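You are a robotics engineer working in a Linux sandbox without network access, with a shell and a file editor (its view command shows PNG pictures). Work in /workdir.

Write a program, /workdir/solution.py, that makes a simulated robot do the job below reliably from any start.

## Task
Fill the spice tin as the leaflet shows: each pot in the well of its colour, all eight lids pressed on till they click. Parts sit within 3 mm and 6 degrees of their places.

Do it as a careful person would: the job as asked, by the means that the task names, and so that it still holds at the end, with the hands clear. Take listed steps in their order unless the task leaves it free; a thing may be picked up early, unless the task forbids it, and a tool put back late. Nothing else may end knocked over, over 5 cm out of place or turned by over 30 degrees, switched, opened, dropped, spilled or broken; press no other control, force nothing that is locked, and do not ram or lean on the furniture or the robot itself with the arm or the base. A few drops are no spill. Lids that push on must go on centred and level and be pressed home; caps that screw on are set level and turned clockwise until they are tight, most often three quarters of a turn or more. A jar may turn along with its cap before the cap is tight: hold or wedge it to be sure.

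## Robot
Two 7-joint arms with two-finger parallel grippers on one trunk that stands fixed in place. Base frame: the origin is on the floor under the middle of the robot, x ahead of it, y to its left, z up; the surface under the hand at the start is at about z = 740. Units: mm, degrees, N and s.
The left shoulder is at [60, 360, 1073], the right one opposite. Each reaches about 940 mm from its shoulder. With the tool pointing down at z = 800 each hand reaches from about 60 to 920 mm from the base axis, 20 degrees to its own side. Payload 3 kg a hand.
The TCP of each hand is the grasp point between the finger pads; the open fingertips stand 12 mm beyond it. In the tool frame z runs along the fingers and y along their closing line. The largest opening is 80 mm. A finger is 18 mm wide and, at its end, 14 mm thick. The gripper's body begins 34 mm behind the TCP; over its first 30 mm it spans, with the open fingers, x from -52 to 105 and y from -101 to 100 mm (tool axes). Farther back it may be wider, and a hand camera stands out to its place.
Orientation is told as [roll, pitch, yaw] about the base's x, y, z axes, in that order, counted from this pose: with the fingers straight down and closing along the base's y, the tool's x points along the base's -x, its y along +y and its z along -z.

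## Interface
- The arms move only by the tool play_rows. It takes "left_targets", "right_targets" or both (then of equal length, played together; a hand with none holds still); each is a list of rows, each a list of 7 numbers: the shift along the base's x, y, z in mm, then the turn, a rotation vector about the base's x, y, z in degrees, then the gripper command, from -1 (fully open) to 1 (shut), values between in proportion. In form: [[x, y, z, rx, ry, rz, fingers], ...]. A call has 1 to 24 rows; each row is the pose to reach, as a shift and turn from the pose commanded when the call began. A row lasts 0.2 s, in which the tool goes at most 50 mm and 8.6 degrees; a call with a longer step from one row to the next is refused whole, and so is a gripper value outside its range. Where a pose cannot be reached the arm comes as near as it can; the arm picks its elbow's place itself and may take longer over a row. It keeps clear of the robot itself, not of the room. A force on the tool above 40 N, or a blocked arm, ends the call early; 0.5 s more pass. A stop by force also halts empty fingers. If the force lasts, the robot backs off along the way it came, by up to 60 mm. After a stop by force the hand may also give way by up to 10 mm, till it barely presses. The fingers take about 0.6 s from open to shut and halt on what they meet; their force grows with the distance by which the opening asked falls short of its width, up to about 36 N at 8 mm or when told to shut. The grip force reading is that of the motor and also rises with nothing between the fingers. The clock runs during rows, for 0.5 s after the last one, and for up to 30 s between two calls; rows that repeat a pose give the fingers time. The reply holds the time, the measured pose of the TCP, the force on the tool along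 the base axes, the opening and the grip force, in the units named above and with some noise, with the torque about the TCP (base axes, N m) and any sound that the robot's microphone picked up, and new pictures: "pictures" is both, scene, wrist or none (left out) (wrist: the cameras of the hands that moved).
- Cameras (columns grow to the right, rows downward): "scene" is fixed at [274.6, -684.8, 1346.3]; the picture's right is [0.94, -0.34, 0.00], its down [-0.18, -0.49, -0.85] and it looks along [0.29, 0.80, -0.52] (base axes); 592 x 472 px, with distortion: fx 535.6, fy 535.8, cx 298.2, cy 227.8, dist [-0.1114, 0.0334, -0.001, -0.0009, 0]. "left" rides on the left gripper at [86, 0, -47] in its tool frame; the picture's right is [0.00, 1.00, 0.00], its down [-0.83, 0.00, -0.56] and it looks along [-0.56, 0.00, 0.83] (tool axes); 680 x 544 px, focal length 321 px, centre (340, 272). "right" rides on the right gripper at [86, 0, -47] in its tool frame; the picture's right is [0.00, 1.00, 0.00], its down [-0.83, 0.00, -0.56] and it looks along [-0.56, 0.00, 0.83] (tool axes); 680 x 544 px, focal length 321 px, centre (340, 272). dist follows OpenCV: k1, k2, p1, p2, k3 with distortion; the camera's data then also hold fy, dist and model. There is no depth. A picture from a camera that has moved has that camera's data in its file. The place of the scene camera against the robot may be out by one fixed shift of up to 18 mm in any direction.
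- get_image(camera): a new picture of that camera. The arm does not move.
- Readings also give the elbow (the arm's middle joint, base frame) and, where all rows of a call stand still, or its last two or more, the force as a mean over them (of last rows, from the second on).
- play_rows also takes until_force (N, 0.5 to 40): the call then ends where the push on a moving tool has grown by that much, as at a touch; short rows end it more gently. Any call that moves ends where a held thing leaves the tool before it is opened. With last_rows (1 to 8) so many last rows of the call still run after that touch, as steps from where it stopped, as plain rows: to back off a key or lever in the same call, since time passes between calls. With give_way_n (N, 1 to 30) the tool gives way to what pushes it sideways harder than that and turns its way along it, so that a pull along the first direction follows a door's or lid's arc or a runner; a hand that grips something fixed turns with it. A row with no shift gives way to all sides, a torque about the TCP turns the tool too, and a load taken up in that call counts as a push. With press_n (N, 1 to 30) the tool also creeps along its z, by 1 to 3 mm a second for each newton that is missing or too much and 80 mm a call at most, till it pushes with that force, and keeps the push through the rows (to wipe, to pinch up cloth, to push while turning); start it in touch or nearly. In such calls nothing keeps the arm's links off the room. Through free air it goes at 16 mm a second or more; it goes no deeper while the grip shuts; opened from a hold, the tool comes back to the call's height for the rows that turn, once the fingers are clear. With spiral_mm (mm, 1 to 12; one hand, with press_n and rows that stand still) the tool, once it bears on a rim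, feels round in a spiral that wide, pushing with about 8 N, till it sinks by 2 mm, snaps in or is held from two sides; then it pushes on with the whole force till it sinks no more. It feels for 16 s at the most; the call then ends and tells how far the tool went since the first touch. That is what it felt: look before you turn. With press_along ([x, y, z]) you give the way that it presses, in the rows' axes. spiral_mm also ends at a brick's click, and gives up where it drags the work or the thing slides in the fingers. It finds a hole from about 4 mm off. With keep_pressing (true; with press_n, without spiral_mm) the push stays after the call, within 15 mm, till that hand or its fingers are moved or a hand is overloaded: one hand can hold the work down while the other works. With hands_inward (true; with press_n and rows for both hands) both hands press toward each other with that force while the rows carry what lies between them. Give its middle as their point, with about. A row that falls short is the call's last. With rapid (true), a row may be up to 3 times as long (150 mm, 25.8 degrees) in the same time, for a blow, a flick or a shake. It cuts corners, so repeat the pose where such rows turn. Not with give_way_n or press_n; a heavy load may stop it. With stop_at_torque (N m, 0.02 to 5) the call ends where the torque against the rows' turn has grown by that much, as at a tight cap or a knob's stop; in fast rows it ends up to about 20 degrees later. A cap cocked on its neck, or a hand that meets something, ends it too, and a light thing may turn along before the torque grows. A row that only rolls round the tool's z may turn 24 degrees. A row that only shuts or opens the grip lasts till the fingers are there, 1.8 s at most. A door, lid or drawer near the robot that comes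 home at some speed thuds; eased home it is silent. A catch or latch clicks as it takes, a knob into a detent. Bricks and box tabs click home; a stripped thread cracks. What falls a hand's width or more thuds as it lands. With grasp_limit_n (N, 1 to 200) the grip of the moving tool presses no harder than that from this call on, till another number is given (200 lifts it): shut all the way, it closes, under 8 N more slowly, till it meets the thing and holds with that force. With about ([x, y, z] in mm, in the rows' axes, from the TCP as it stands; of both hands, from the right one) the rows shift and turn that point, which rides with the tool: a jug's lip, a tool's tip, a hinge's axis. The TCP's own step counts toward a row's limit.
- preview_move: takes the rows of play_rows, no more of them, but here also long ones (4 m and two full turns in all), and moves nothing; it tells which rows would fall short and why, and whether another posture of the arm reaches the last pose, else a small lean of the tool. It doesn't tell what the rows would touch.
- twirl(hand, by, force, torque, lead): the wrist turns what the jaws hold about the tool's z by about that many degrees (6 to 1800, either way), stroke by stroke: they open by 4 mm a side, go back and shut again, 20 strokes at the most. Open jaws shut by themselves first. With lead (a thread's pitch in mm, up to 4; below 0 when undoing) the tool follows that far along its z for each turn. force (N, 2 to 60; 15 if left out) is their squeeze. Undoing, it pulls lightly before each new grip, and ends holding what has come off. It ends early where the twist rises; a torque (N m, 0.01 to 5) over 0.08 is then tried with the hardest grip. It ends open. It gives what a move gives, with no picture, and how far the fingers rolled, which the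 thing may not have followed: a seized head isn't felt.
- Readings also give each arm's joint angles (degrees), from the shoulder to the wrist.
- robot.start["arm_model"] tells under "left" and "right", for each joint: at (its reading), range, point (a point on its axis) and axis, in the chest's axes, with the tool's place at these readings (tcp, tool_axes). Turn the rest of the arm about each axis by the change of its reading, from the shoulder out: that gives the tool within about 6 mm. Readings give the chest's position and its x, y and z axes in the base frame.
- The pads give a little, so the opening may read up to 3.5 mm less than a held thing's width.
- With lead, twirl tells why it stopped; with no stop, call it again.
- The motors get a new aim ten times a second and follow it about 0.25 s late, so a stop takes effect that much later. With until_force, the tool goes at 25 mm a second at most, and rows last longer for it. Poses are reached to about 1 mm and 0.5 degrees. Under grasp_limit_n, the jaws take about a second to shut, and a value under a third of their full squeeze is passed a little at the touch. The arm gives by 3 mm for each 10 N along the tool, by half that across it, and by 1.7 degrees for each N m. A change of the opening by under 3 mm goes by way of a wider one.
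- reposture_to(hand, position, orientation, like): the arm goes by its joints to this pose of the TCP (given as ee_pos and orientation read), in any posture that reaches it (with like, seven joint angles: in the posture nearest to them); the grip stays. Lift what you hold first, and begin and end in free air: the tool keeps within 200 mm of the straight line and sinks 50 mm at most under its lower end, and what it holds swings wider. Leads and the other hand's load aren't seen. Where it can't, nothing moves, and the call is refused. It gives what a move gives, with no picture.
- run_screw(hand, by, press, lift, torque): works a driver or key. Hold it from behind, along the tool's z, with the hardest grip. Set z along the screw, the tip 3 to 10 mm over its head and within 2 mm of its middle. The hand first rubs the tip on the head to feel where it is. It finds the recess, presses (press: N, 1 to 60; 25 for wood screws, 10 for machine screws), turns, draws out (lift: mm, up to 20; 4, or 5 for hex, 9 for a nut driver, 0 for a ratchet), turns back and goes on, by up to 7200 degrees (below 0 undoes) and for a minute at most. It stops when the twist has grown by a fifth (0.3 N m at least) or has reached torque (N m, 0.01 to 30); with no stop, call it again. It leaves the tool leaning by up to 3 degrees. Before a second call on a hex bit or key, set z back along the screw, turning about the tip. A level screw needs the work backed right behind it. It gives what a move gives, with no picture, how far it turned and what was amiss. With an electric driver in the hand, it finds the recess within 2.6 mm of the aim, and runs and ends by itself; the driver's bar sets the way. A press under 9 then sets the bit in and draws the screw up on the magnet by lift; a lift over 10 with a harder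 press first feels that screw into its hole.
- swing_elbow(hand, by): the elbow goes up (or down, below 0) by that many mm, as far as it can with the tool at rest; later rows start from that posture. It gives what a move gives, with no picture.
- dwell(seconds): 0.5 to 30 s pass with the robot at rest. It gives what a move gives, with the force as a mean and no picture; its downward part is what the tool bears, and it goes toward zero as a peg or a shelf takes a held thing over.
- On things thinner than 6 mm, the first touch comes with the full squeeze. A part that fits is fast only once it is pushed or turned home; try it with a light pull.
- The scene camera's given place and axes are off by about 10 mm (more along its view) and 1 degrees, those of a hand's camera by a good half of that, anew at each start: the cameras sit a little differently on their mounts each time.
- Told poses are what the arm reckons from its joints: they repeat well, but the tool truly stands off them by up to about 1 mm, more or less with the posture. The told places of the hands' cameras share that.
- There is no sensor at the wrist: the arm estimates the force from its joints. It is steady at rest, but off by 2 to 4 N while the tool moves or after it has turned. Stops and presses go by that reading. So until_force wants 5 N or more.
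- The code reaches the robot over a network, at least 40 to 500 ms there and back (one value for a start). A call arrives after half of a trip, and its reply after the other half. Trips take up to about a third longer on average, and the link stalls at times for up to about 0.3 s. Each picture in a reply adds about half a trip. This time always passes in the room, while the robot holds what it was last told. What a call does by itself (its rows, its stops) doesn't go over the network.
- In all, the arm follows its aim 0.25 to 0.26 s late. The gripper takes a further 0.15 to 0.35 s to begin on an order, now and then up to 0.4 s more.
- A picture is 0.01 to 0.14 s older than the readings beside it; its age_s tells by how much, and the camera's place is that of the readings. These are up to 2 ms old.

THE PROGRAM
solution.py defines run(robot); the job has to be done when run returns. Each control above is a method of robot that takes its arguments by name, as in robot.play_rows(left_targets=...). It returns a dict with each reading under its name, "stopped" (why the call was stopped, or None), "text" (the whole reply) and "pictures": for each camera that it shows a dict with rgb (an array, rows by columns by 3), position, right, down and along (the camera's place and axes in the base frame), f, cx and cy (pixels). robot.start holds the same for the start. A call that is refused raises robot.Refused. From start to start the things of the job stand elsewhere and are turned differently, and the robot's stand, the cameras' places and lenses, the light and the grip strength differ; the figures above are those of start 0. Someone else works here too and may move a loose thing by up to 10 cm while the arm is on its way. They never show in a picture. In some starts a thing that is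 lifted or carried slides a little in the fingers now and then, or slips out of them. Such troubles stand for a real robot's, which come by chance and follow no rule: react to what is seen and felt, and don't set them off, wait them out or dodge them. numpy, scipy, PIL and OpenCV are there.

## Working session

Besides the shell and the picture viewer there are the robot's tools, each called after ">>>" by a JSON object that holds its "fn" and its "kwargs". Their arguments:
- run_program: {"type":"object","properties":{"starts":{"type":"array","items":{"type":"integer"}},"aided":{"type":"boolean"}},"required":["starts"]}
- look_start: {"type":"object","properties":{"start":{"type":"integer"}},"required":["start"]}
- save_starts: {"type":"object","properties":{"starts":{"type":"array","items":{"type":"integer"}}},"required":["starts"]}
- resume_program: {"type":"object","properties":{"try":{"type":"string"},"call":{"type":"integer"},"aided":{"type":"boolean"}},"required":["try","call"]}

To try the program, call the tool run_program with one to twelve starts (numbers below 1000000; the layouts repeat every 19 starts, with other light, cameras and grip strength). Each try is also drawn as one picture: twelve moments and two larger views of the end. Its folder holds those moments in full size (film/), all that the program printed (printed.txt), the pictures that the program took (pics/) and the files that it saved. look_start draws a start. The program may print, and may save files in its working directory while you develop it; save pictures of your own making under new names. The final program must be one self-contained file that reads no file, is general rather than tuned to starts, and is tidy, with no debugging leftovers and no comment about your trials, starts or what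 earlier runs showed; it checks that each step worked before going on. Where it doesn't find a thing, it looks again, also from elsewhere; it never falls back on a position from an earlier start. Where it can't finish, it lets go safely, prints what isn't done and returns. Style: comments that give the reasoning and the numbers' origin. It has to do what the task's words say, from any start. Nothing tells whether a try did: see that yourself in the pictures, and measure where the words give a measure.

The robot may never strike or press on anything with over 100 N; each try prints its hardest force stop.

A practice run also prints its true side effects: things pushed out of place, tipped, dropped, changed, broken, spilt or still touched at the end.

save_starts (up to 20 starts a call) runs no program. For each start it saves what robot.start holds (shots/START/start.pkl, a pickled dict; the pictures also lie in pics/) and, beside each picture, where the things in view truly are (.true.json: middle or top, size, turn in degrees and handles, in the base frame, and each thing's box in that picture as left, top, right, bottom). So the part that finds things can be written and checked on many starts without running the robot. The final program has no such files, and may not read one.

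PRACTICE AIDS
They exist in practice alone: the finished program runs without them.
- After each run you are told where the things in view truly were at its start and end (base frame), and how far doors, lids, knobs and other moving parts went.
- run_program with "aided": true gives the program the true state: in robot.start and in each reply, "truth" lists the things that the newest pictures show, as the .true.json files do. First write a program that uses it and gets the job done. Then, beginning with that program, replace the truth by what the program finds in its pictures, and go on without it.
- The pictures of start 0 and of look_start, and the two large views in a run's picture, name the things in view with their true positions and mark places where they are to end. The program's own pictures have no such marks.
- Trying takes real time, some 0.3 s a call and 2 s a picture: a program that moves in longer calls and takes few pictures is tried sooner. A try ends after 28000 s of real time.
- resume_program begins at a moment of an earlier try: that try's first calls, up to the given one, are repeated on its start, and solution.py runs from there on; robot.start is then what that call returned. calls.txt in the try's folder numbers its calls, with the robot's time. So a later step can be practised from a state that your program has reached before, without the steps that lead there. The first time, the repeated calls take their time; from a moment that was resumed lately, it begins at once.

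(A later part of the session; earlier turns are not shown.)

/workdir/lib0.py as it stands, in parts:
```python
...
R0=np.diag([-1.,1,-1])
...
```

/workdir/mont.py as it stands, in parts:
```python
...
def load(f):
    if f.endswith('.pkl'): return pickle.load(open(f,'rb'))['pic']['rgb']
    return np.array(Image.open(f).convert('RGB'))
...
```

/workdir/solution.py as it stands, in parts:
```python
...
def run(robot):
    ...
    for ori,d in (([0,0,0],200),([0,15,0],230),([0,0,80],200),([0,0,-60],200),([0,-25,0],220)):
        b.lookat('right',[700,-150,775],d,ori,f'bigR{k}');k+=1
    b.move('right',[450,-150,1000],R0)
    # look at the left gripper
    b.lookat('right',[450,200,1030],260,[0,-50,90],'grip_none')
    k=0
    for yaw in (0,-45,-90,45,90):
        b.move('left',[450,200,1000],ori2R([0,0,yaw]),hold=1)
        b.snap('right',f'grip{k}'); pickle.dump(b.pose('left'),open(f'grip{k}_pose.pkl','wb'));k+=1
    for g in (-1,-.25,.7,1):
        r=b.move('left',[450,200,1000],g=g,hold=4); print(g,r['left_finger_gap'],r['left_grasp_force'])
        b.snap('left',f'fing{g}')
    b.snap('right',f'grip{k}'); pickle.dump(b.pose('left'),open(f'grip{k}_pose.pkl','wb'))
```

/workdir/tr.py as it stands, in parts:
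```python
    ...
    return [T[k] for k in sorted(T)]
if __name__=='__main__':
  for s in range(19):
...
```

View /tmp/b.png

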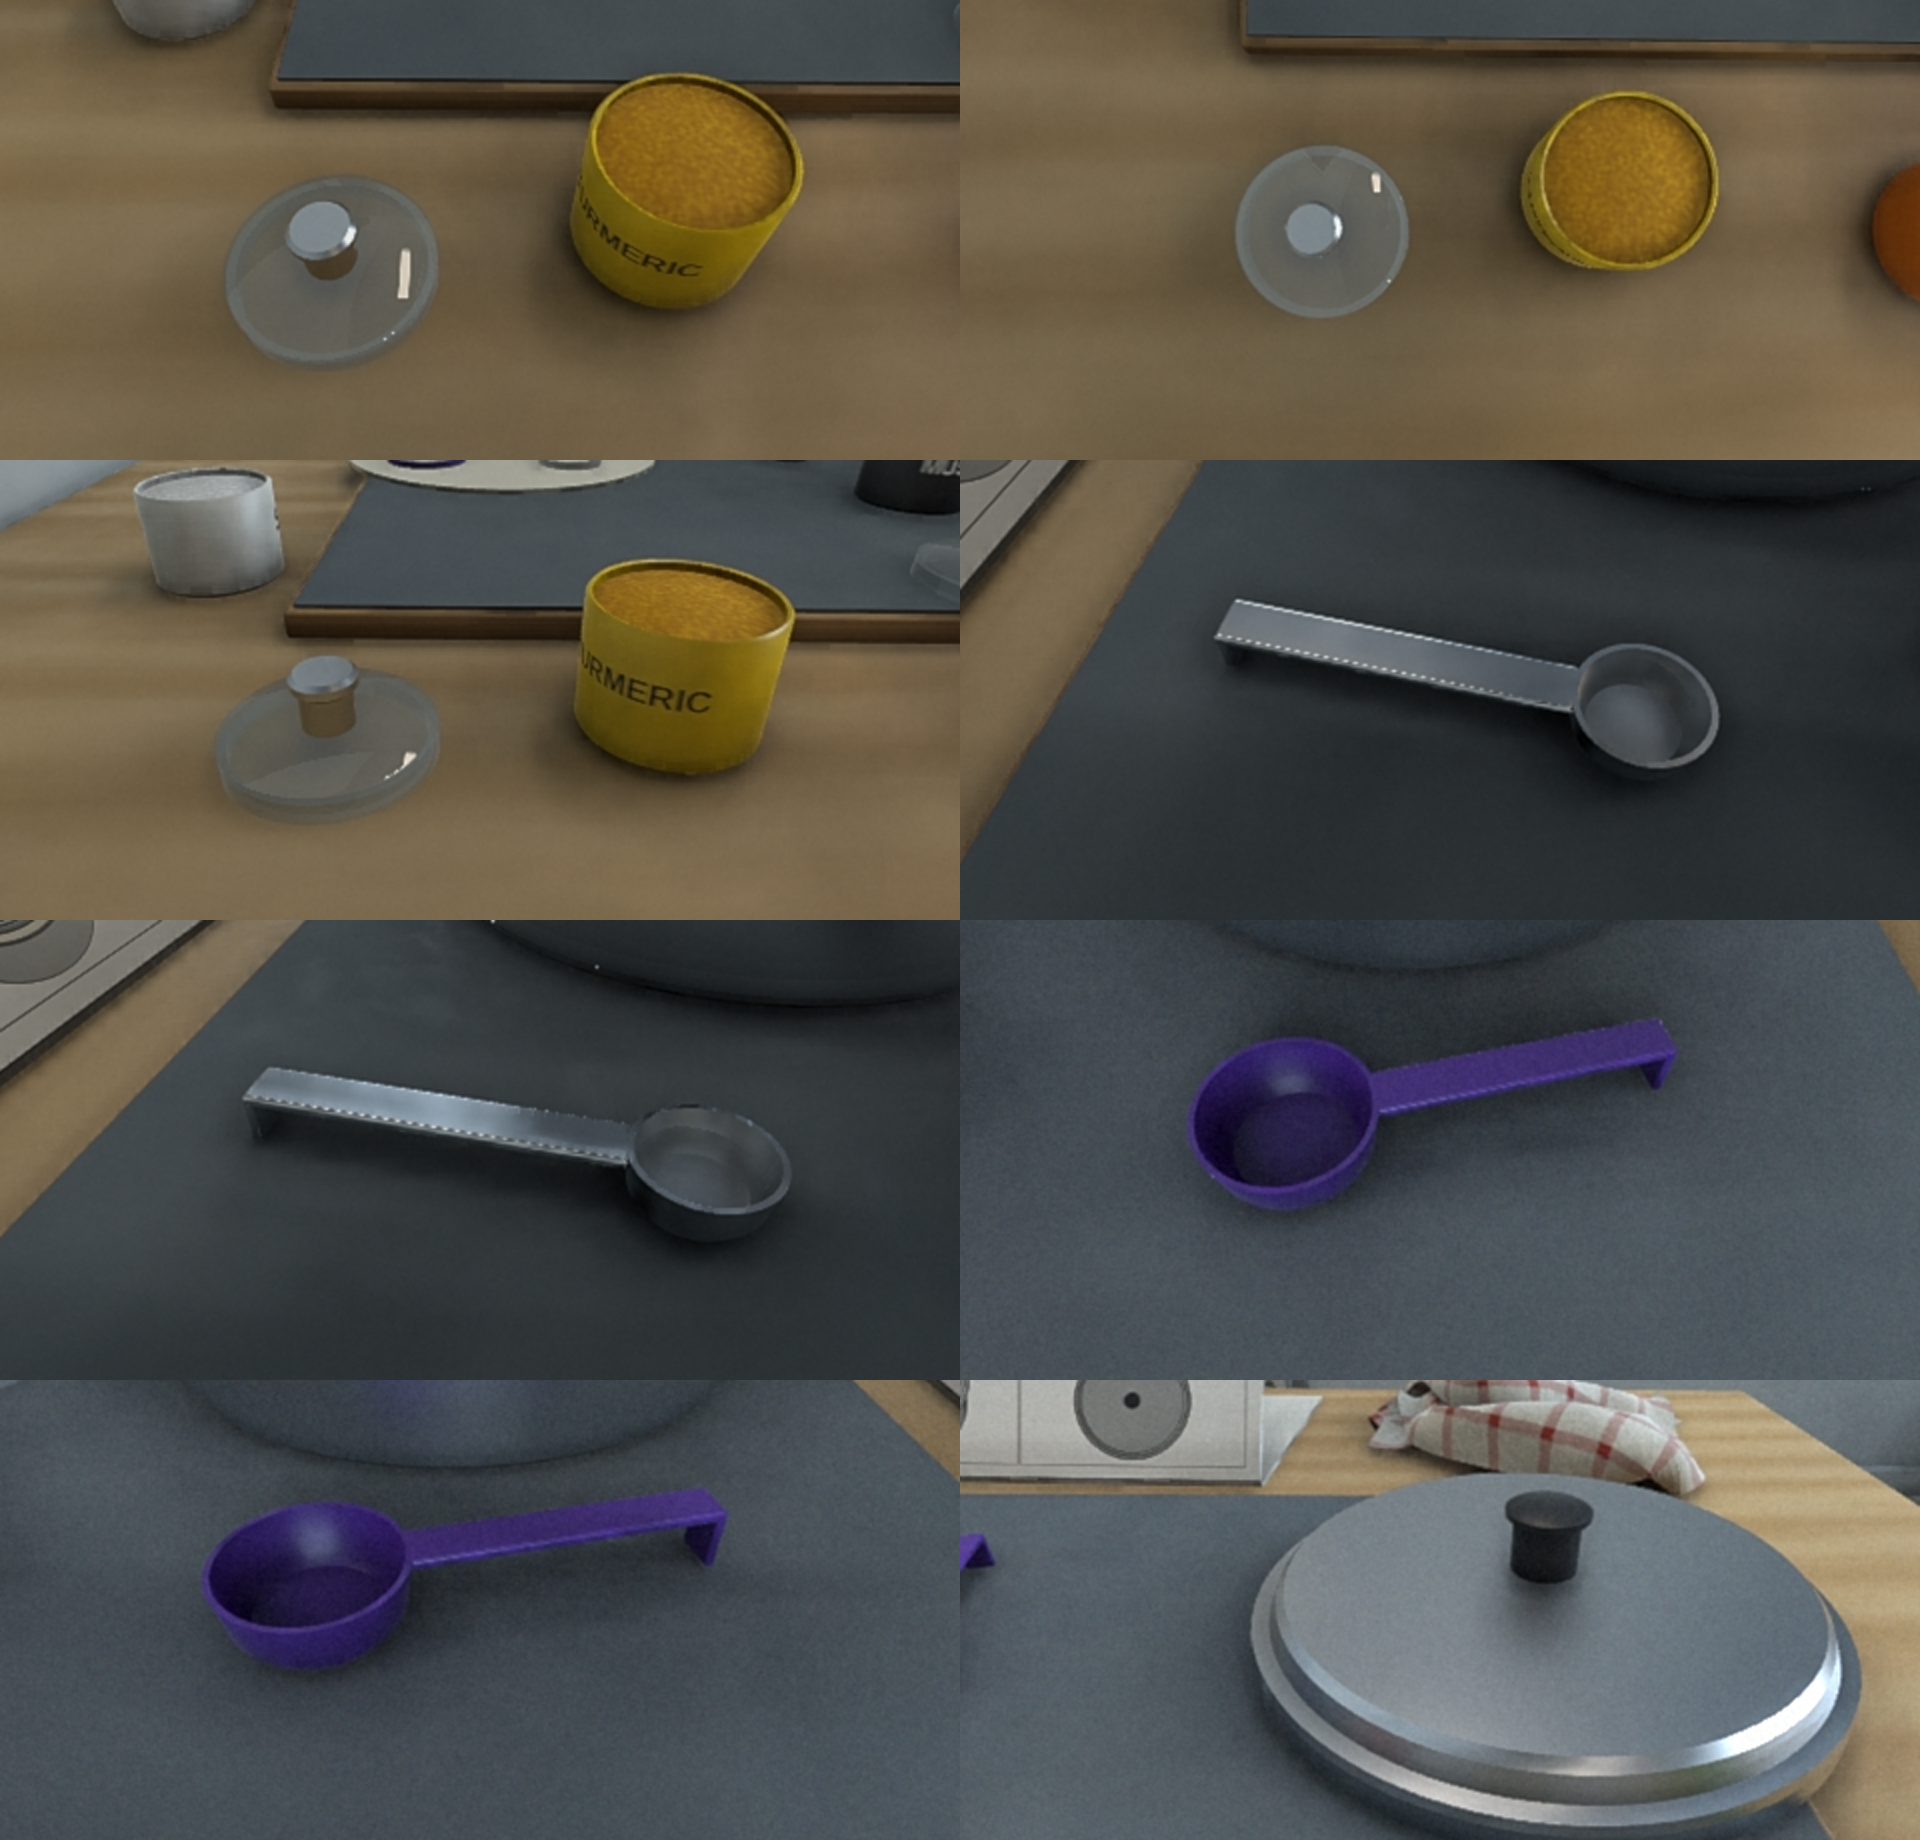

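```bash
mkdir -p /workdir/dev; cd /workdir; cat > dev/meas.py <<'E'
import numpy as np, cv2, pickle
from scipy.spatial.transform import Rotation as Rot
from scipy.optimize import least_squares
from PIL import Image
class V:
    def __init__(s,f,mount=None):
        d=pickle.load(open(f,'rb')); p=d['pic']; s.d=d; s.rgb=p['rgb']
        s.C0=np.array(p['position']); R=np.array([p['right'],p['down'],p['along']]).T
        s.R0=Rot.from_matrix(R).as_matrix(); s.f=p['f']; s.c=np.array([p['cx'],p['cy']])
        s.img=cv2.GaussianBlur(s.rgb.astype(np.float32),(0,0),0.6)
        s.set(np.zeros(10) if mount is None else mount)
    def set(s,m):
        s.m=m; s.R=s.R0@Rot.from_rotvec(m[3:6],degrees=True).as_matrix(); s.C=s.C0+s.R0@m[:3]
    def proj(s,P):
        q=(np.asarray(P)-s.C)@s.R; x=q[...,:2]/q[...,2:]
        x=x*(1+s.m[9]*0.01*(x**2).sum(-1,keepdims=True))
        return x*(s.f+s.m[6])+s.c-0.5+s.m[7:9]
    def ray(s,uv):
        x=(np.asarray(uv,float)-s.c+.5-s.m[7:9])/(s.f+s.m[6]); d=s.R@np.append(x,1); return d/np.linalg.norm(d)
    def onz(s,uv,z):
        d=s.ray(uv); return s.C+d*(z-s.C[2])/d[2]
    def edges(s,P,T,w):
        uv=s.proj(P); t=s.proj(P+T*.1)-uv; t/=np.linalg.norm(t,axis=1,keepdims=True); n=np.c_[t[:,1],-t[:,0]]
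        o=np.arange(-w-1,w+1.01,.25)
        g=(uv[:,None]+n[:,None]*o[None,:,None]).astype(np.float32)
        pr=cv2.remap(s.img,g[...,0],g[...,1],cv2.INTER_CUBIC)
        d=np.linalg.norm(pr[:,4:]-pr[:,:-4],axis=2); oo=o[2:-2]
        k=np.argmax(d,1); ok=(k>0)&(k<len(oo)-1)&(d.max(1)>4)&(uv[:,0]>8)&(uv[:,0]<672)&(uv[:,1]>8)&(uv[:,1]<536)
        ok&=~((uv[:,1]>378)&(abs(uv[:,0]-330)>125))
        k=np.clip(k,1,len(oo)-2); i=np.arange(len(k)); a,b,c=d[i,k-1],d[i,k],d[i,k+1]
        off=oo[k]+.25*.5*(a-c)/np.minimum(a-2*b+c,-1e-6)
        return uv+n*off[:,None],n,ok
def circ(c,r,n=90):
    a=np.linspace(0,2*np.pi,n,endpoint=False); u=np.c_[np.cos(a),np.sin(a),0*a]
    return np.asarray(c)+r*u,np.c_[-u[:,1],u[:,0],0*a]
def show(items,out,cols=2,size=900):
    # items: (view, centre3d, halfwidth mm, list of point sets)
    T=[]
    for v,c,hw,PS in items:
        uv=v.proj(np.array(c,float)); h=hw*v.f/((np.array(c)-v.C)@v.R[:,2]); k=size/2/h
        M=np.array([[-k,0,size/2+k*uv[0]],[0,-k,size/2+k*uv[1]]])
        im=cv2.warpAffine(v.rgb,M,(size,size),flags=cv2.INTER_CUBIC)
        im=(255*(im/255.)**.7).astype(np.uint8)
        for j,P in enumerate(PS):
            for q in v.proj(P)@M[:,:2].T+M[:,2]:
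                cv2.circle(im,(int(q[0]*4),int(q[1]*4)),5,[(255,0,0),(0,255,0),(0,255,255),(255,0,255),(255,255,0),(0,0,255)][j%6],-1,cv2.LINE_AA,2)
        T.append(im)
    while len(T)%cols: T.append(T[0]*0)
    Image.fromarray(np.vstack([np.hstack(T[i:i+cols]) for i in range(0,len(T),cols)])).save(out)
E
cat > dev/cal1.py <<'E'
from meas import *
import sys
d='../runs/003_start14/'
vs={k:V(d+k+'.pkl') for k in [f'tinL{i}' for i in range(7)]+[f'plateL{i}' for i in range(5)]}
def go(keys,x,free,ws):
  for w in ws:
    obs=[]
    def model(x,k): 
        q=x[10:14] if 'plate' in k else x[14:18]
        return circ(q[:3],q[3],180)
    for k in keys:
        vs[k].set(x[:10]); obs.append((k,)+vs[k].edges(*model(x,k),w))
    def res(y,sep=False):
        z=x.copy(); z[free]=y; out=[]
        for k,e,n,ok in obs:
            vs[k].set(z[:10]); out.append(((vs[k].proj(model(z,k)[0])-e)*n).sum(1)[ok])
        return out if sep else np.concatenate(out)
    r=least_squares(res,x[free],loss='cauchy',f_scale=max(.3,w/6)); x[free]=r.x
  print(x.round(2),[np.median(abs(a)).round(2).item() for a in res(r.x,True)])
np.set_printoptions(suppress=True,linewidth=200)
x=np.r_[np.zeros(10),714,533,755,96,685,180,828,100]
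P=[k for k in vs if 'plate' in k]
go(P,x,[0,1,2,3,4,5,10,11,12],[20,15,8,4,2])
go(P,x,[0,1,2,3,4,5,10,11,12,13],[2,2])
y=x.copy()
go(P,y,[0,1,2,3,4,5,6,7,8,9,10,11,12,13],[2,2])
go(list(vs),x,[0,1,2,3,4,5,10,11,12,13,14,15,16,17],[2,2,1.5])
np.save('mL14.npy',x[:10])
go(list(vs),x,list(range(18)),[2,1.5])
E
cd dev; python3 cal1.py
```

```text
[  4.16   0.86   9.25  -0.29  -0.06  -0.53   0.     0.     0.     0.   714.7  533.22 755.54  96.   685.   180.   828.   100.  ] [0.22, 0.14, 0.13, 0.14, 0.1]
[  4.18   0.83   8.94  -0.29  -0.06  -0.53   0.     0.     0.     0.   714.71 533.22 755.5   96.2  685.   180.   828.   100.  ] [0.22, 0.14, 0.12, 0.13, 0.09]
[  5.12  -0.02  10.58  -1.    -0.82  -0.48   3.24  -3.62   3.45  -1.17 714.73 533.24 754.8   94.97 685.   180.   828.   100.  ] [0.2, 0.08, 0.1, 0.14, 0.11]
[  4.     0.92   9.47  -0.28  -0.    -0.61   0.     0.     0.     0.   714.71 533.23 755.62  95.84 685.52 180.35 827.22  99.69] [0.91, 0.29, 0.22, 0.46, 0.36, 0.6, 0.2, 0.2, 0.16, 0.11, 0.16, 0.1]
[  4.26   1.56   9.66   0.4   -0.14  -0.58  -3.31  -0.51  -3.88  -0.57 714.72 533.22 756.43  96.64 685.53 180.3  828.39 100.24] [0.74, 0.22, 0.27, 0.44, 0.33, 0.57, 0.21, 0.17, 0.1, 0.12, 0.16, 0.1]
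```

```bash
cd /workdir/dev; cat > prof.py <<'E'
from meas import *
np.set_printoptions(suppress=True,linewidth=200)
d='../runs/003_start14/'
m=np.load('mL14.npy')
def fitc(vs,q,ws=(2,1.5,1),free=[0,1,2,3],sel=None):
  q=np.array(q,float)
  for w in ws:
    obs=[(v,)+v.edges(*circ(q[:3],q[3]),w) for v in vs]
    if sel is not None:
        P=circ(q[:3],q[3])[0]
        obs=[(v,e,n,ok&(sel*(((P-q[:3])*(v.C-P)).sum(1))>0)) for v,e,n,ok in obs]
    def res(y):
        z=q.copy(); z[free]=y
        return np.concatenate([((v.proj(circ(z[:3],z[3])[0])-e)*n).sum(1)[ok] for v,e,n,ok in obs])
    r=least_squares(res,q[free],loss='cauchy',f_scale=.3); q[free]=r.x
  return q.round(2),np.median(abs(r.fun)).round(2),len(r.fun)
if __name__=='__main__':
  T=[V(d+f'tinL{i}.pkl',m) for i in range(7)]
  c=np.array([685.5,180.3,0])
  W=[c]+[c+62*np.array([np.cos(a),np.sin(a),0]) for a in np.radians(30+60*np.arange(6))]
  PS=[circ(c+[0,0,828],100)[0],circ(c+[0,0,828],97)[0],circ(c+[0,0,818],92)[0],np.vstack([circ(w+[0,0,765],30,30)[0] for w in W]),np.vstack([circ(w+[0,0,755],26,30)[0] for w in W])]
  show([(T[i],c+[0,0,800],125,PS) for i in (1,4)],'/tmp/a.png',size=1000)
E
python3 prof.py
```

```text
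(no output)
```

View /tmp/a.png

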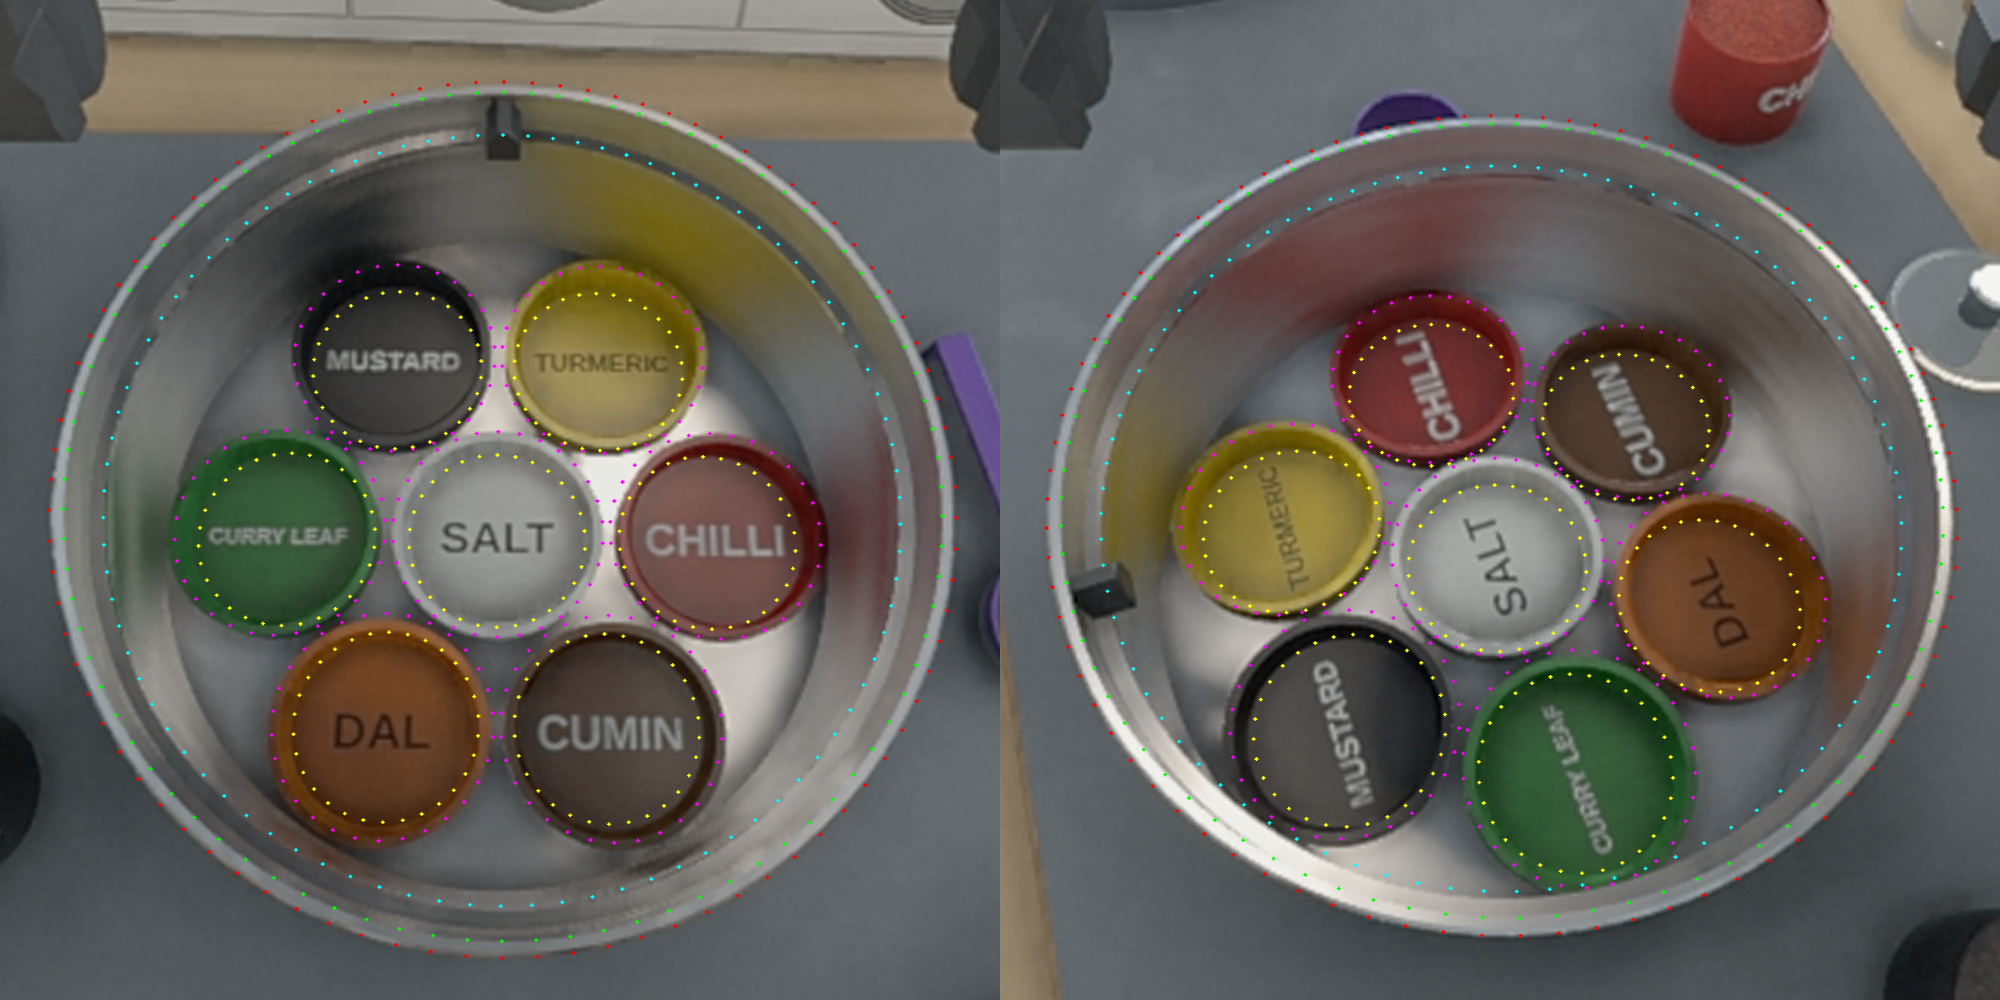

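```bash
cd /workdir/dev; cat > p2.py <<'E'
from prof import *
T=[V(d+f'tinL{i}.pkl',m) for i in range(7)]
c=np.array([685.5,180.3,0])
W=[c]+[c+62*np.array([np.cos(a),np.sin(a),0]) for a in np.radians(30+60*np.arange(6))]
for w in W:
    q=fitc(T,[w[0],w[1],766,29.5]); print('well',q,np.hypot(*(q[0][:2]-c[:2])).round(2), fitc(T,[w[0],w[1],755,26],sel=-1),fitc(T,[w[0],w[1],755,24.5],sel=-1))
print('rim',fitc(T,[*c[:2],828,100]),fitc(T,[*c[:2],828,100],sel=-1),fitc(T,[*c[:2],828,97.5]),fitc(T,[*c[:2],828,97.5],sel=1))
print('ledge',fitc(T,[*c[:2],816,92]),fitc(T,[*c[:2],816,97]))
def rzmap(vs,c,rs,zs):
    M=np.zeros((len(zs),len(rs)))
    for v in vs:
        gx=cv2.Sobel(v.img,-1,1,0,ksize=1);gy=cv2.Sobel(v.img,-1,0,1,ksize=1)
        u,t=circ([0,0,0],1,60)
        for i,z in enumerate(zs):
            P=np.array([c[0],c[1],z])+rs[:,None,None]*u
            uv=v.proj(P); tt=v.proj(P+t*.1)-uv; tt/=np.linalg.norm(tt,axis=2,keepdims=True); uv=uv.astype(np.float32)
            g=cv2.remap(gx,uv[...,0],uv[...,1],1)*tt[...,1:]-cv2.remap(gy,uv[...,0],uv[...,1],1)*tt[...,:1]
            M[i]+=np.sqrt(np.linalg.norm(g,axis=2)).mean(1)
    return M/len(vs)
from scipy.ndimage import maximum_filter
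def peaks(name,vs,c,r0,r1,z0,z1,n=6):
    rs=np.arange(r0,r1,.25);zs=np.arange(z0,z1,.25);M=rzmap(vs,c,rs,zs)
    I=np.argwhere(M==maximum_filter(M,5)); I=sorted(I,key=lambda i:-M[tuple(i)])[:n]
    print(name,[(float(rs[j]),float(zs[i]),round(float(M[i,j]),1)) for i,j in I])
peaks('tin',T,c,85,104,750,835,8)
peaks('well',T,c,20,33,750,775)
PL=[V(d+f'plateL{i}.pkl',m) for i in range(5)]
peaks('plate',PL,[714.7,533.2],90,100,750,760,3)
peaks('plate knob',PL,[714.7,533.2],3,15,750,780,5)
PO=[V(d+f'potL{i}.pkl',m) for i in range(5)]
q=fitc(PO,[438,493,778,25]);print(q); peaks('pot',PO,q[0],15,30,735,785)
q=fitc(PO,[424,582,748,27.5]);print(q); peaks('lid',PO,q[0],3,30,735,770,12)
# right camera
vs=[V(d+f'tinR{i}.pkl') for i in range(5)]+[V(d+f'bigR{i}.pkl') for i in range(5)]
x=np.r_[np.zeros(10),685,180,828]
for w in [15,10,6,3,2,1.5]:
    def model(x): 
        A=[circ(x[10:13],100,180)]+[circ(w_-c+x[10:13]-[0,0,62],29.5,30) for w_ in W]+[circ([537,32,790],25,40)]
        return np.vstack([a[0] for a in A]),np.vstack([a[1] for a in A])
    obs=[]
    for v in vs[:5]: v.set(x[:10]); obs.append((v,)+v.edges(*model(x),w))
    free=[0,1,2,3,4,5]+([10,11,12] if w<5 else [])
    def res(y):
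        z=x.copy(); z[free]=y; out=[]
        for v,e,n,ok in obs:
            v.set(z[:10]); out.append(((v.proj(model(z)[0])-e)*n).sum(1)[ok])
        return np.concatenate(out)
    r=least_squares(res,x[free],loss='cauchy',f_scale=max(.3,w/6)); x[free]=r.x
print(x.round(2),np.median(abs(r.fun)));np.save('mR14.npy',x[:10])
for v in vs: v.set(x[:10])
def tri(vs,uvs):
    A=np.zeros((3,3));b=np.zeros(3)
    for v,uv in zip(vs,uvs):
        r=v.ray(uv);M=np.eye(3)-np.outer(r,r);A+=M;b+=M@v.C
    return np.linalg.solve(A,b)
print(vs[9].onz([679-(100+(1549-960)/2),543-(170+(1508-1380)/2)],795))
show([(vs[5+i],[700,-180,775],150,[]) for i in (1,2)]+[(PL[i],[714,533,755],110,[]) for i in (1,2)],'/tmp/a.png',size=700)
E
python3 p2.py
```

```text
well (array([685.56, 180.17, 766.16,  30.11]), np.float64(0.22), 611) 0.14 (array([685.61, 180.22, 756.86,  25.26]), np.float64(0.27), 293) (array([685.63, 180.23, 756.85,  25.27]), np.float64(0.25), 291)
well (array([741.18, 212.21, 765.46,  30.  ]), np.float64(0.24), 518) 64.18 (array([740.97, 212.06, 755.72,  25.83]), np.float64(0.23), 325) (array([738.16, 208.9 , 755.29,  24.64]), np.float64(0.49), 136)
well (array([685.56, 244.1 , 765.71,  30.02]), np.float64(0.22), 566) 63.8 (array([685.11, 243.01, 756.09,  26.44]), np.float64(0.42), 249) (array([685.59, 243.92, 756.2 ,  25.6 ]), np.float64(0.29), 269)
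well (array([630.19, 212.15, 765.47,  30.06]), np.float64(0.21), 528) 63.82 (array([630.89, 211.67, 753.3 ,  26.61]), np.float64(0.38), 300) (array([631.36, 211.73, 753.33,  26.48]), np.float64(0.43), 233)
well (array([630.08, 148.12, 765.53,  29.96]), np.float64(0.22), 498) 64.09 (array([630.86, 149.33, 754.82,  27.19]), np.float64(0.47), 305) (array([630.14, 148.14, 755.75,  25.73]), np.float64(0.18), 342)
well (array([685.54, 116.07, 765.66,  29.95]), np.float64(0.25), 554) 64.23 (array([685.63, 116.16, 755.93,  25.66]), np.float64(0.16), 333) (array([685.71, 120.51, 756.96,  24.14]), np.float64(0.45), 202)
well (array([740.92, 148.16, 765.98,  30.08]), np.float64(0.2), 569) 64.07 (array([741.01, 148.13, 756.44,  25.45]), np.float64(0.26), 267) (array([737.46, 149.98, 753.45,  26.23]), np.float64(0.64), 248)
rim (array([685.52, 180.33, 827.3 ,  99.68]), np.float64(0.33), 565) (array([685.5 , 180.22, 827.64,  99.44]), np.float64(0.29), 509) (array([685.46, 180.17, 828.12,  96.9 ]), np.float64(0.26), 549) (array([685.25, 180.32, 829.61,  96.92]), np.float64(0.24), 54)
ledge (array([685.48, 180.15, 814.07,  93.32]), np.float64(0.27), 573) (array([685.49, 180.13, 814.12,  96.95]), np.float64(0.28), 502)
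tin [(99.75, 827.25, 8.9), (96.75, 828.25, 7.8), (93.25, 814.25, 6.0), (97.0, 814.0, 4.4), (98.25, 808.25, 4.2), (100.75, 807.0, 4.2), (98.25, 811.25, 4.2), (99.75, 809.75, 4.2)]
well [(30.0, 766.5, 9.8), (27.0, 766.5, 7.4), (28.5, 769.75, 7.3), (29.25, 761.75, 7.2), (30.5, 757.75, 6.5), (31.5, 772.25, 5.7)]
plate [(95.75, 755.75, 10.6), (94.25, 750.25, 1.3), (90.5, 750.5, 1.1)]
plate knob [(11.0, 772.0, 8.3), (8.5, 755.5, 5.4), (14.5, 767.0, 4.0), (13.25, 764.5, 3.9), (14.75, 761.25, 3.6)]
(array([438.7 , 493.33, 778.28,  24.17]), np.float64(0.22), 318)
pot [(23.0, 777.75, 8.1), (24.25, 778.25, 6.9), (22.75, 775.75, 6.2), (24.75, 774.25, 5.5), (20.5, 780.0, 4.5), (25.25, 766.5, 4.1)]
(array([424.33, 582.16, 748.48,  27.34]), np.float64(0.31), 383)
lid [(7.25, 764.5, 7.5), (8.0, 762.5, 7.2), (6.25, 748.5, 4.8), (27.25, 748.25, 4.6), (7.0, 756.0, 3.7), (25.0, 746.75, 3.3), (5.25, 742.5, 3.2), (5.0, 752.25, 3.1), (24.75, 742.75, 2.9), (3.5, 769.75, 2.8), (3.0, 736.5, 2.8), (3.0, 750.75, 2.7)]
[ -1.7    3.2   -4.71   0.94   0.43   0.28   0.     0.     0.     0.   686.71 178.94 829.47] 0.6161306018333077
[ 718.48552091 -190.1201852   795.        ]
```

View /tmp/a.png

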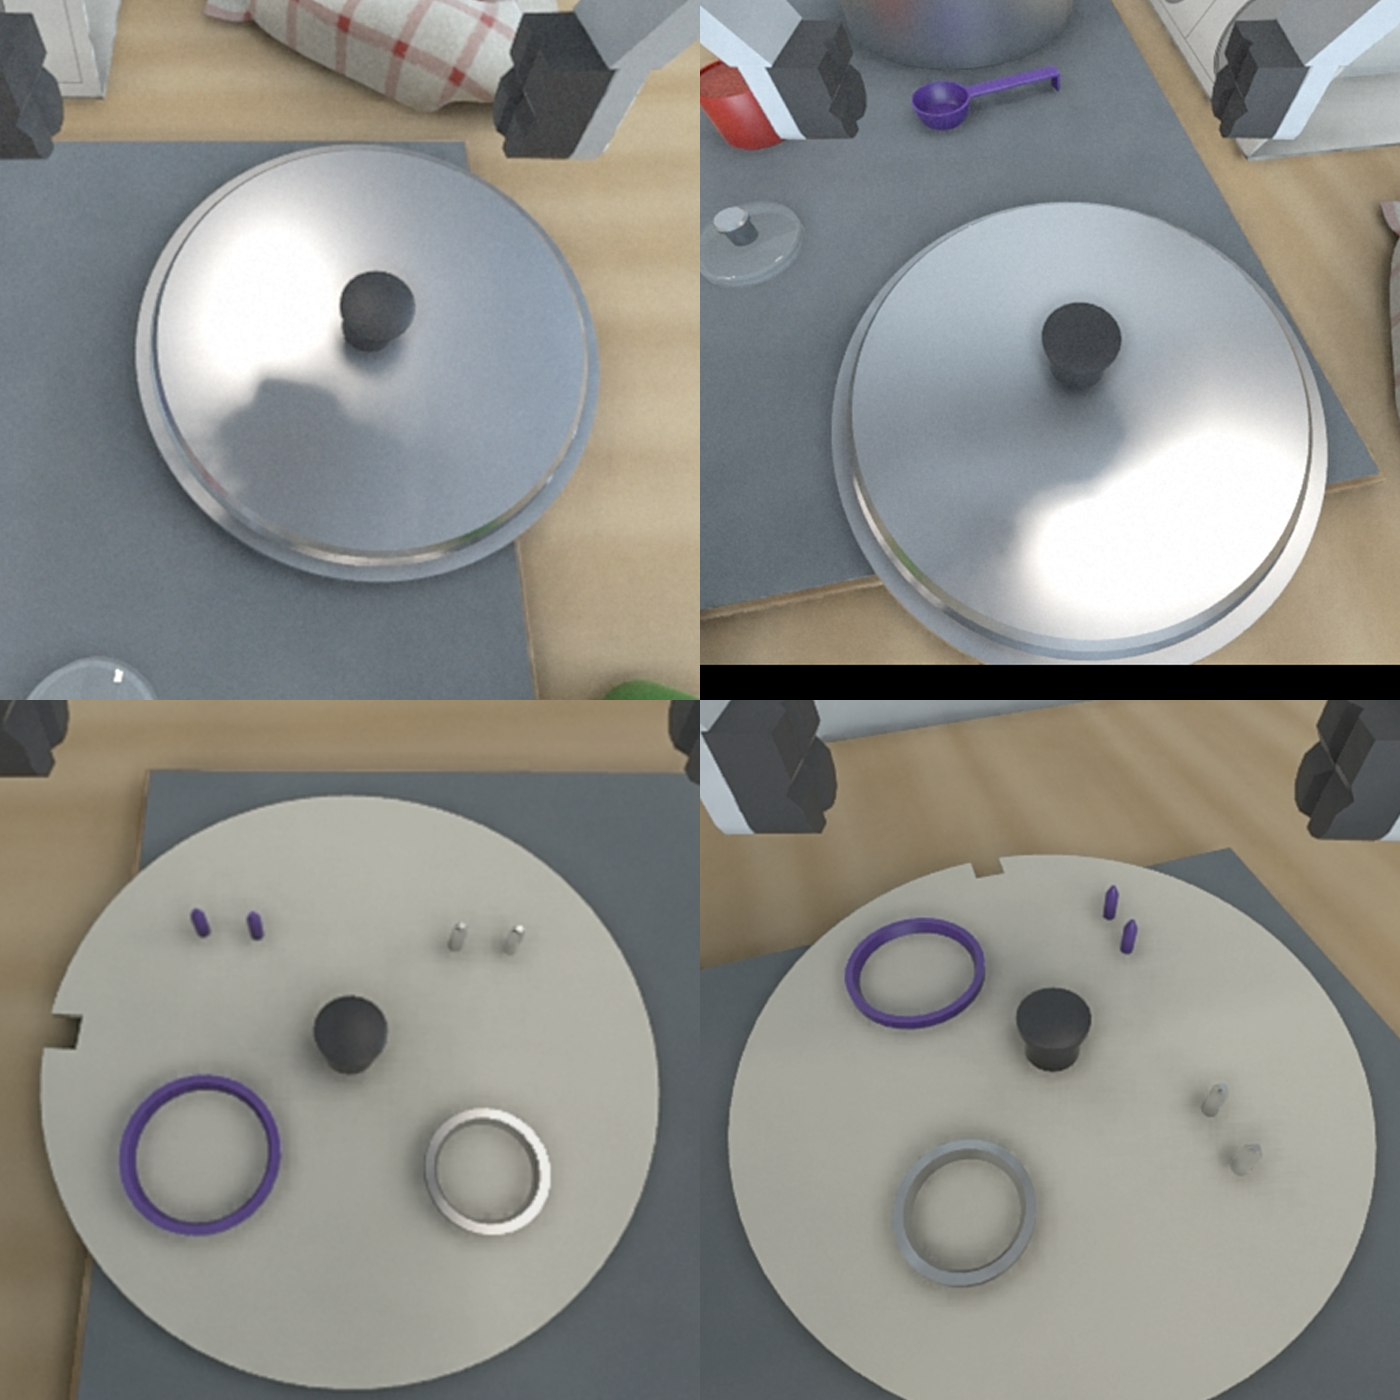

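```bash
cd /workdir/dev; cat >> prof.py <<'E'
from scipy.ndimage import maximum_filter
def rzmap(vs,c,rs,zs):
    M=np.zeros((len(zs),len(rs)))
    for v in vs:
        gx=cv2.Sobel(v.img,-1,1,0,ksize=1);gy=cv2.Sobel(v.img,-1,0,1,ksize=1)
        u,t=circ([0,0,0],1,60)
        for i,z in enumerate(zs):
            P=np.array([c[0],c[1],z])+rs[:,None,None]*u
            uv=v.proj(P); tt=v.proj(P+t*.1)-uv; tt/=np.linalg.norm(tt,axis=2,keepdims=True); uv=uv.astype(np.float32)
            g=cv2.remap(gx,uv[...,0],uv[...,1],1)*tt[...,1:]-cv2.remap(gy,uv[...,0],uv[...,1],1)*tt[...,:1]
            M[i]+=np.sqrt(np.linalg.norm(g,axis=2)).mean(1)
    return M/len(vs)
def peaks(name,vs,c,r0,r1,z0,z1,n=6):
    rs=np.arange(r0,r1,.25);zs=np.arange(z0,z1,.25);M=rzmap(vs,c,rs,zs)
    I=np.argwhere(M==maximum_filter(M,5)); I=sorted(I,key=lambda i:-M[tuple(i)])[:n]
    print(name,[(float(rs[j]),float(zs[i]),round(float(M[i,j]),1)) for i,j in I])
def ortho(v,o,ex,ey,xr,yr,k,grid=10):
    xs=np.arange(xr[0],xr[1],1/k);ys=np.arange(yr[1],yr[0],-1/k)
    P=np.array(o)+xs[None,:,None]*np.array(ex)+ys[:,None,None]*np.array(ey)
    uv=v.proj(P).astype(np.float32); im=cv2.remap(v.rgb,uv[...,0],uv[...,1],cv2.INTER_CUBIC)
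    im=(255*(im/255.)**.7).astype(np.uint8); ov=im.copy()
    for x in range(int(np.ceil(xr[0]/grid))*grid,int(xr[1]),grid):
        u=int((x-xr[0])*k); ov[:,u]=(255,0,0); cv2.putText(im,str(x),(u+2,10),0,.35,(255,255,0));cv2.putText(ov,str(x),(u+2,10),0,.35,(255,255,0))
    for y in range(int(np.ceil(yr[0]/grid))*grid+grid,int(yr[1]),grid):
        u=int((yr[1]-y)*k); ov[u]=(255,0,0); cv2.putText(im,str(y),(2,u-2),0,.35,(255,255,0));cv2.putText(ov,str(y),(2,u-2),0,.35,(255,255,0))
    return cv2.addWeighted(im,.6,ov,.4,0)
def stack(rows,out):
    R=[]
    for r in rows:
        h=max(i.shape[0] for i in r); R.append(np.hstack([np.pad(i,((0,h-i.shape[0]),(0,4),(0,0))) for i in r]))
    w=max(i.shape[1] for i in R); Image.fromarray(np.vstack([np.pad(i,((0,4),(0,w-i.shape[1]),(0,0))) for i in R])).save(out)
def ax(a): a=np.radians(a); return [np.cos(a),np.sin(a),0],[-np.sin(a),np.cos(a),0]
E
cat > p3.py <<'E'
from prof import *
c=np.array([685.5,180.3,0])
W=[c]+[c+64*np.array([np.cos(a),np.sin(a),0]) for a in np.radians(30+60*np.arange(6))]
vs=[V(d+f'tinR{i}.pkl') for i in range(5)]+[V(d+f'bigR{i}.pkl') for i in range(5)]
x=np.r_[np.zeros(10),685,180,828]
for w in [15,10,6,3,2,1.5,1.5,1]:
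    def model(x): 
        A=[circ(x[10:13]-[0,0,.7],99.7,180)]+[circ(w_-c+x[10:13]-[0,0,62],30,30) for w_ in W]+[circ([537,32,790],25,40)]
        return np.vstack([a[0] for a in A]),np.vstack([a[1] for a in A])
    obs=[]
    for v in vs[:5]: v.set(x[:10]); obs.append((v,)+v.edges(*model(x),w))
    free=[0,1,2,3,4,5]+([10,11,12] if w<2 else [])
    def res(y):
        z=x.copy(); z[free]=y; out=[]
        for v,e,n,ok in obs:
            v.set(z[:10]); out.append(((v.proj(model(z)[0])-e)*n).sum(1)[ok])
        return np.concatenate(out)
    r=least_squares(res,x[free],loss='cauchy',f_scale=max(.3,w/6)); x[free]=r.x
print(x.round(2),np.median(abs(r.fun)));np.save('mR14.npy',x[:10]);mR=x[:10]
for v in vs: v.set(x[:10])
B=vs[5:]
q=fitc(B,[705,-185,802,15],ws=(10,6,3,2,1));print(q)
peaks('bigknob',B,q[0],5,20,770,812); peaks('big',B,q[0],85,110,748,785,10)
PL=[V(d+f'plateL{i}.pkl',m) for i in range(5)]
o=np.array([714.7,533.2,0]);ex,ey=map(np.array,ax(-3))
for nm,p,r in(('purple',[-30,43],23),('steel',[-30,-43],17)):
    q=fitc(PL,[*(o+ex*p[0]+ey*p[1])[:2],760,r],ws=(6,3,2,1));print(nm,q,(q[0][:3]-o)@ex,(q[0][:3]-o)@ey); peaks(nm,PL,q[0],9,27,752,766)
T=V(d+'tinL1.pkl',m);T2=V(d+'tinL5.pkl',m)
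stack([[ortho(PL[1],o+[0,0,755.6],ex,ey,(-70,70),(-70,105),5),ortho(T,c+[0,0,814],*ax(-90),(-20,20),(70,115),10,5),ortho(T2,c+[89,0,0],[0,-1,0],[0,0,1],(-20,20),(800,840),10,5),ortho(PL[4],o+ex*42,-ey,[0,0,1],(-60,-20),(745,785),10,5)],
 [ortho(V(d+'steelL1.pkl',m),[741.5,352,763],*ax(-3),(-60,60),(-30,30),7),ortho(V(d+'purpleR1.pkl',mR),[694,31,767],*ax(14),(-60,60),(-30,30),7)]],'/tmp/a.png')
G=[]
for k in (0,2,4):
    v=V(d+f'grip{k}.pkl',mR);p,R=pickle.load(open(d+f'grip{k}_pose.pkl','rb'))
    G.append(ortho(v,p,R[:,0] if k==0 else R[:,1],-R[:,2],(-65,115) if k==0 else (-20,115),(-20,130),5 if k<4 else 3))
stack([G],'/tmp/b.png')
E
python3 p3.py
```

```text
[ -1.56   1.3   -1.63   0.76   0.33  -0.12   0.     0.     0.     0.   686.37 179.08 828.14] 0.31777902811962455
(array([ 710.09, -187.97,  797.58,   14.84]), np.float64(0.2), 421)
bigknob [(15.0, 797.5, 8.8), (11.75, 775.0, 5.0), (11.25, 805.25, 3.8), (10.25, 806.5, 3.8), (14.0, 770.0, 3.8), (12.75, 784.25, 3.6)]
big [(102.25, 765.0, 7.9), (90.5, 775.0, 7.4), (93.75, 772.25, 6.6), (96.5, 765.5, 5.2), (95.5, 770.0, 5.0), (99.5, 768.5, 5.0), (97.5, 759.25, 3.8), (100.75, 755.5, 3.3), (103.0, 753.5, 3.3), (100.0, 753.5, 3.2)]
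purple (array([685.05, 578.07, 757.14,  22.88]), np.float64(0.56), 250) -31.957680062094095 43.256746121834446
purple [(19.5, 752.75, 4.9), (22.75, 757.25, 4.8), (20.0, 759.5, 4.8), (23.0, 754.25, 4.6), (21.75, 755.75, 4.6), (16.5, 755.25, 4.5)]
steel (array([678.24, 493.35, 759.47,  16.39]), np.float64(0.49), 265) -34.32444498087048 -41.703555924587526
steel [(16.75, 759.25, 6.2), (17.0, 756.25, 5.9), (17.0, 754.0, 5.8), (17.25, 753.25, 5.8), (14.0, 759.5, 5.5), (15.0, 756.75, 5.2)]
```

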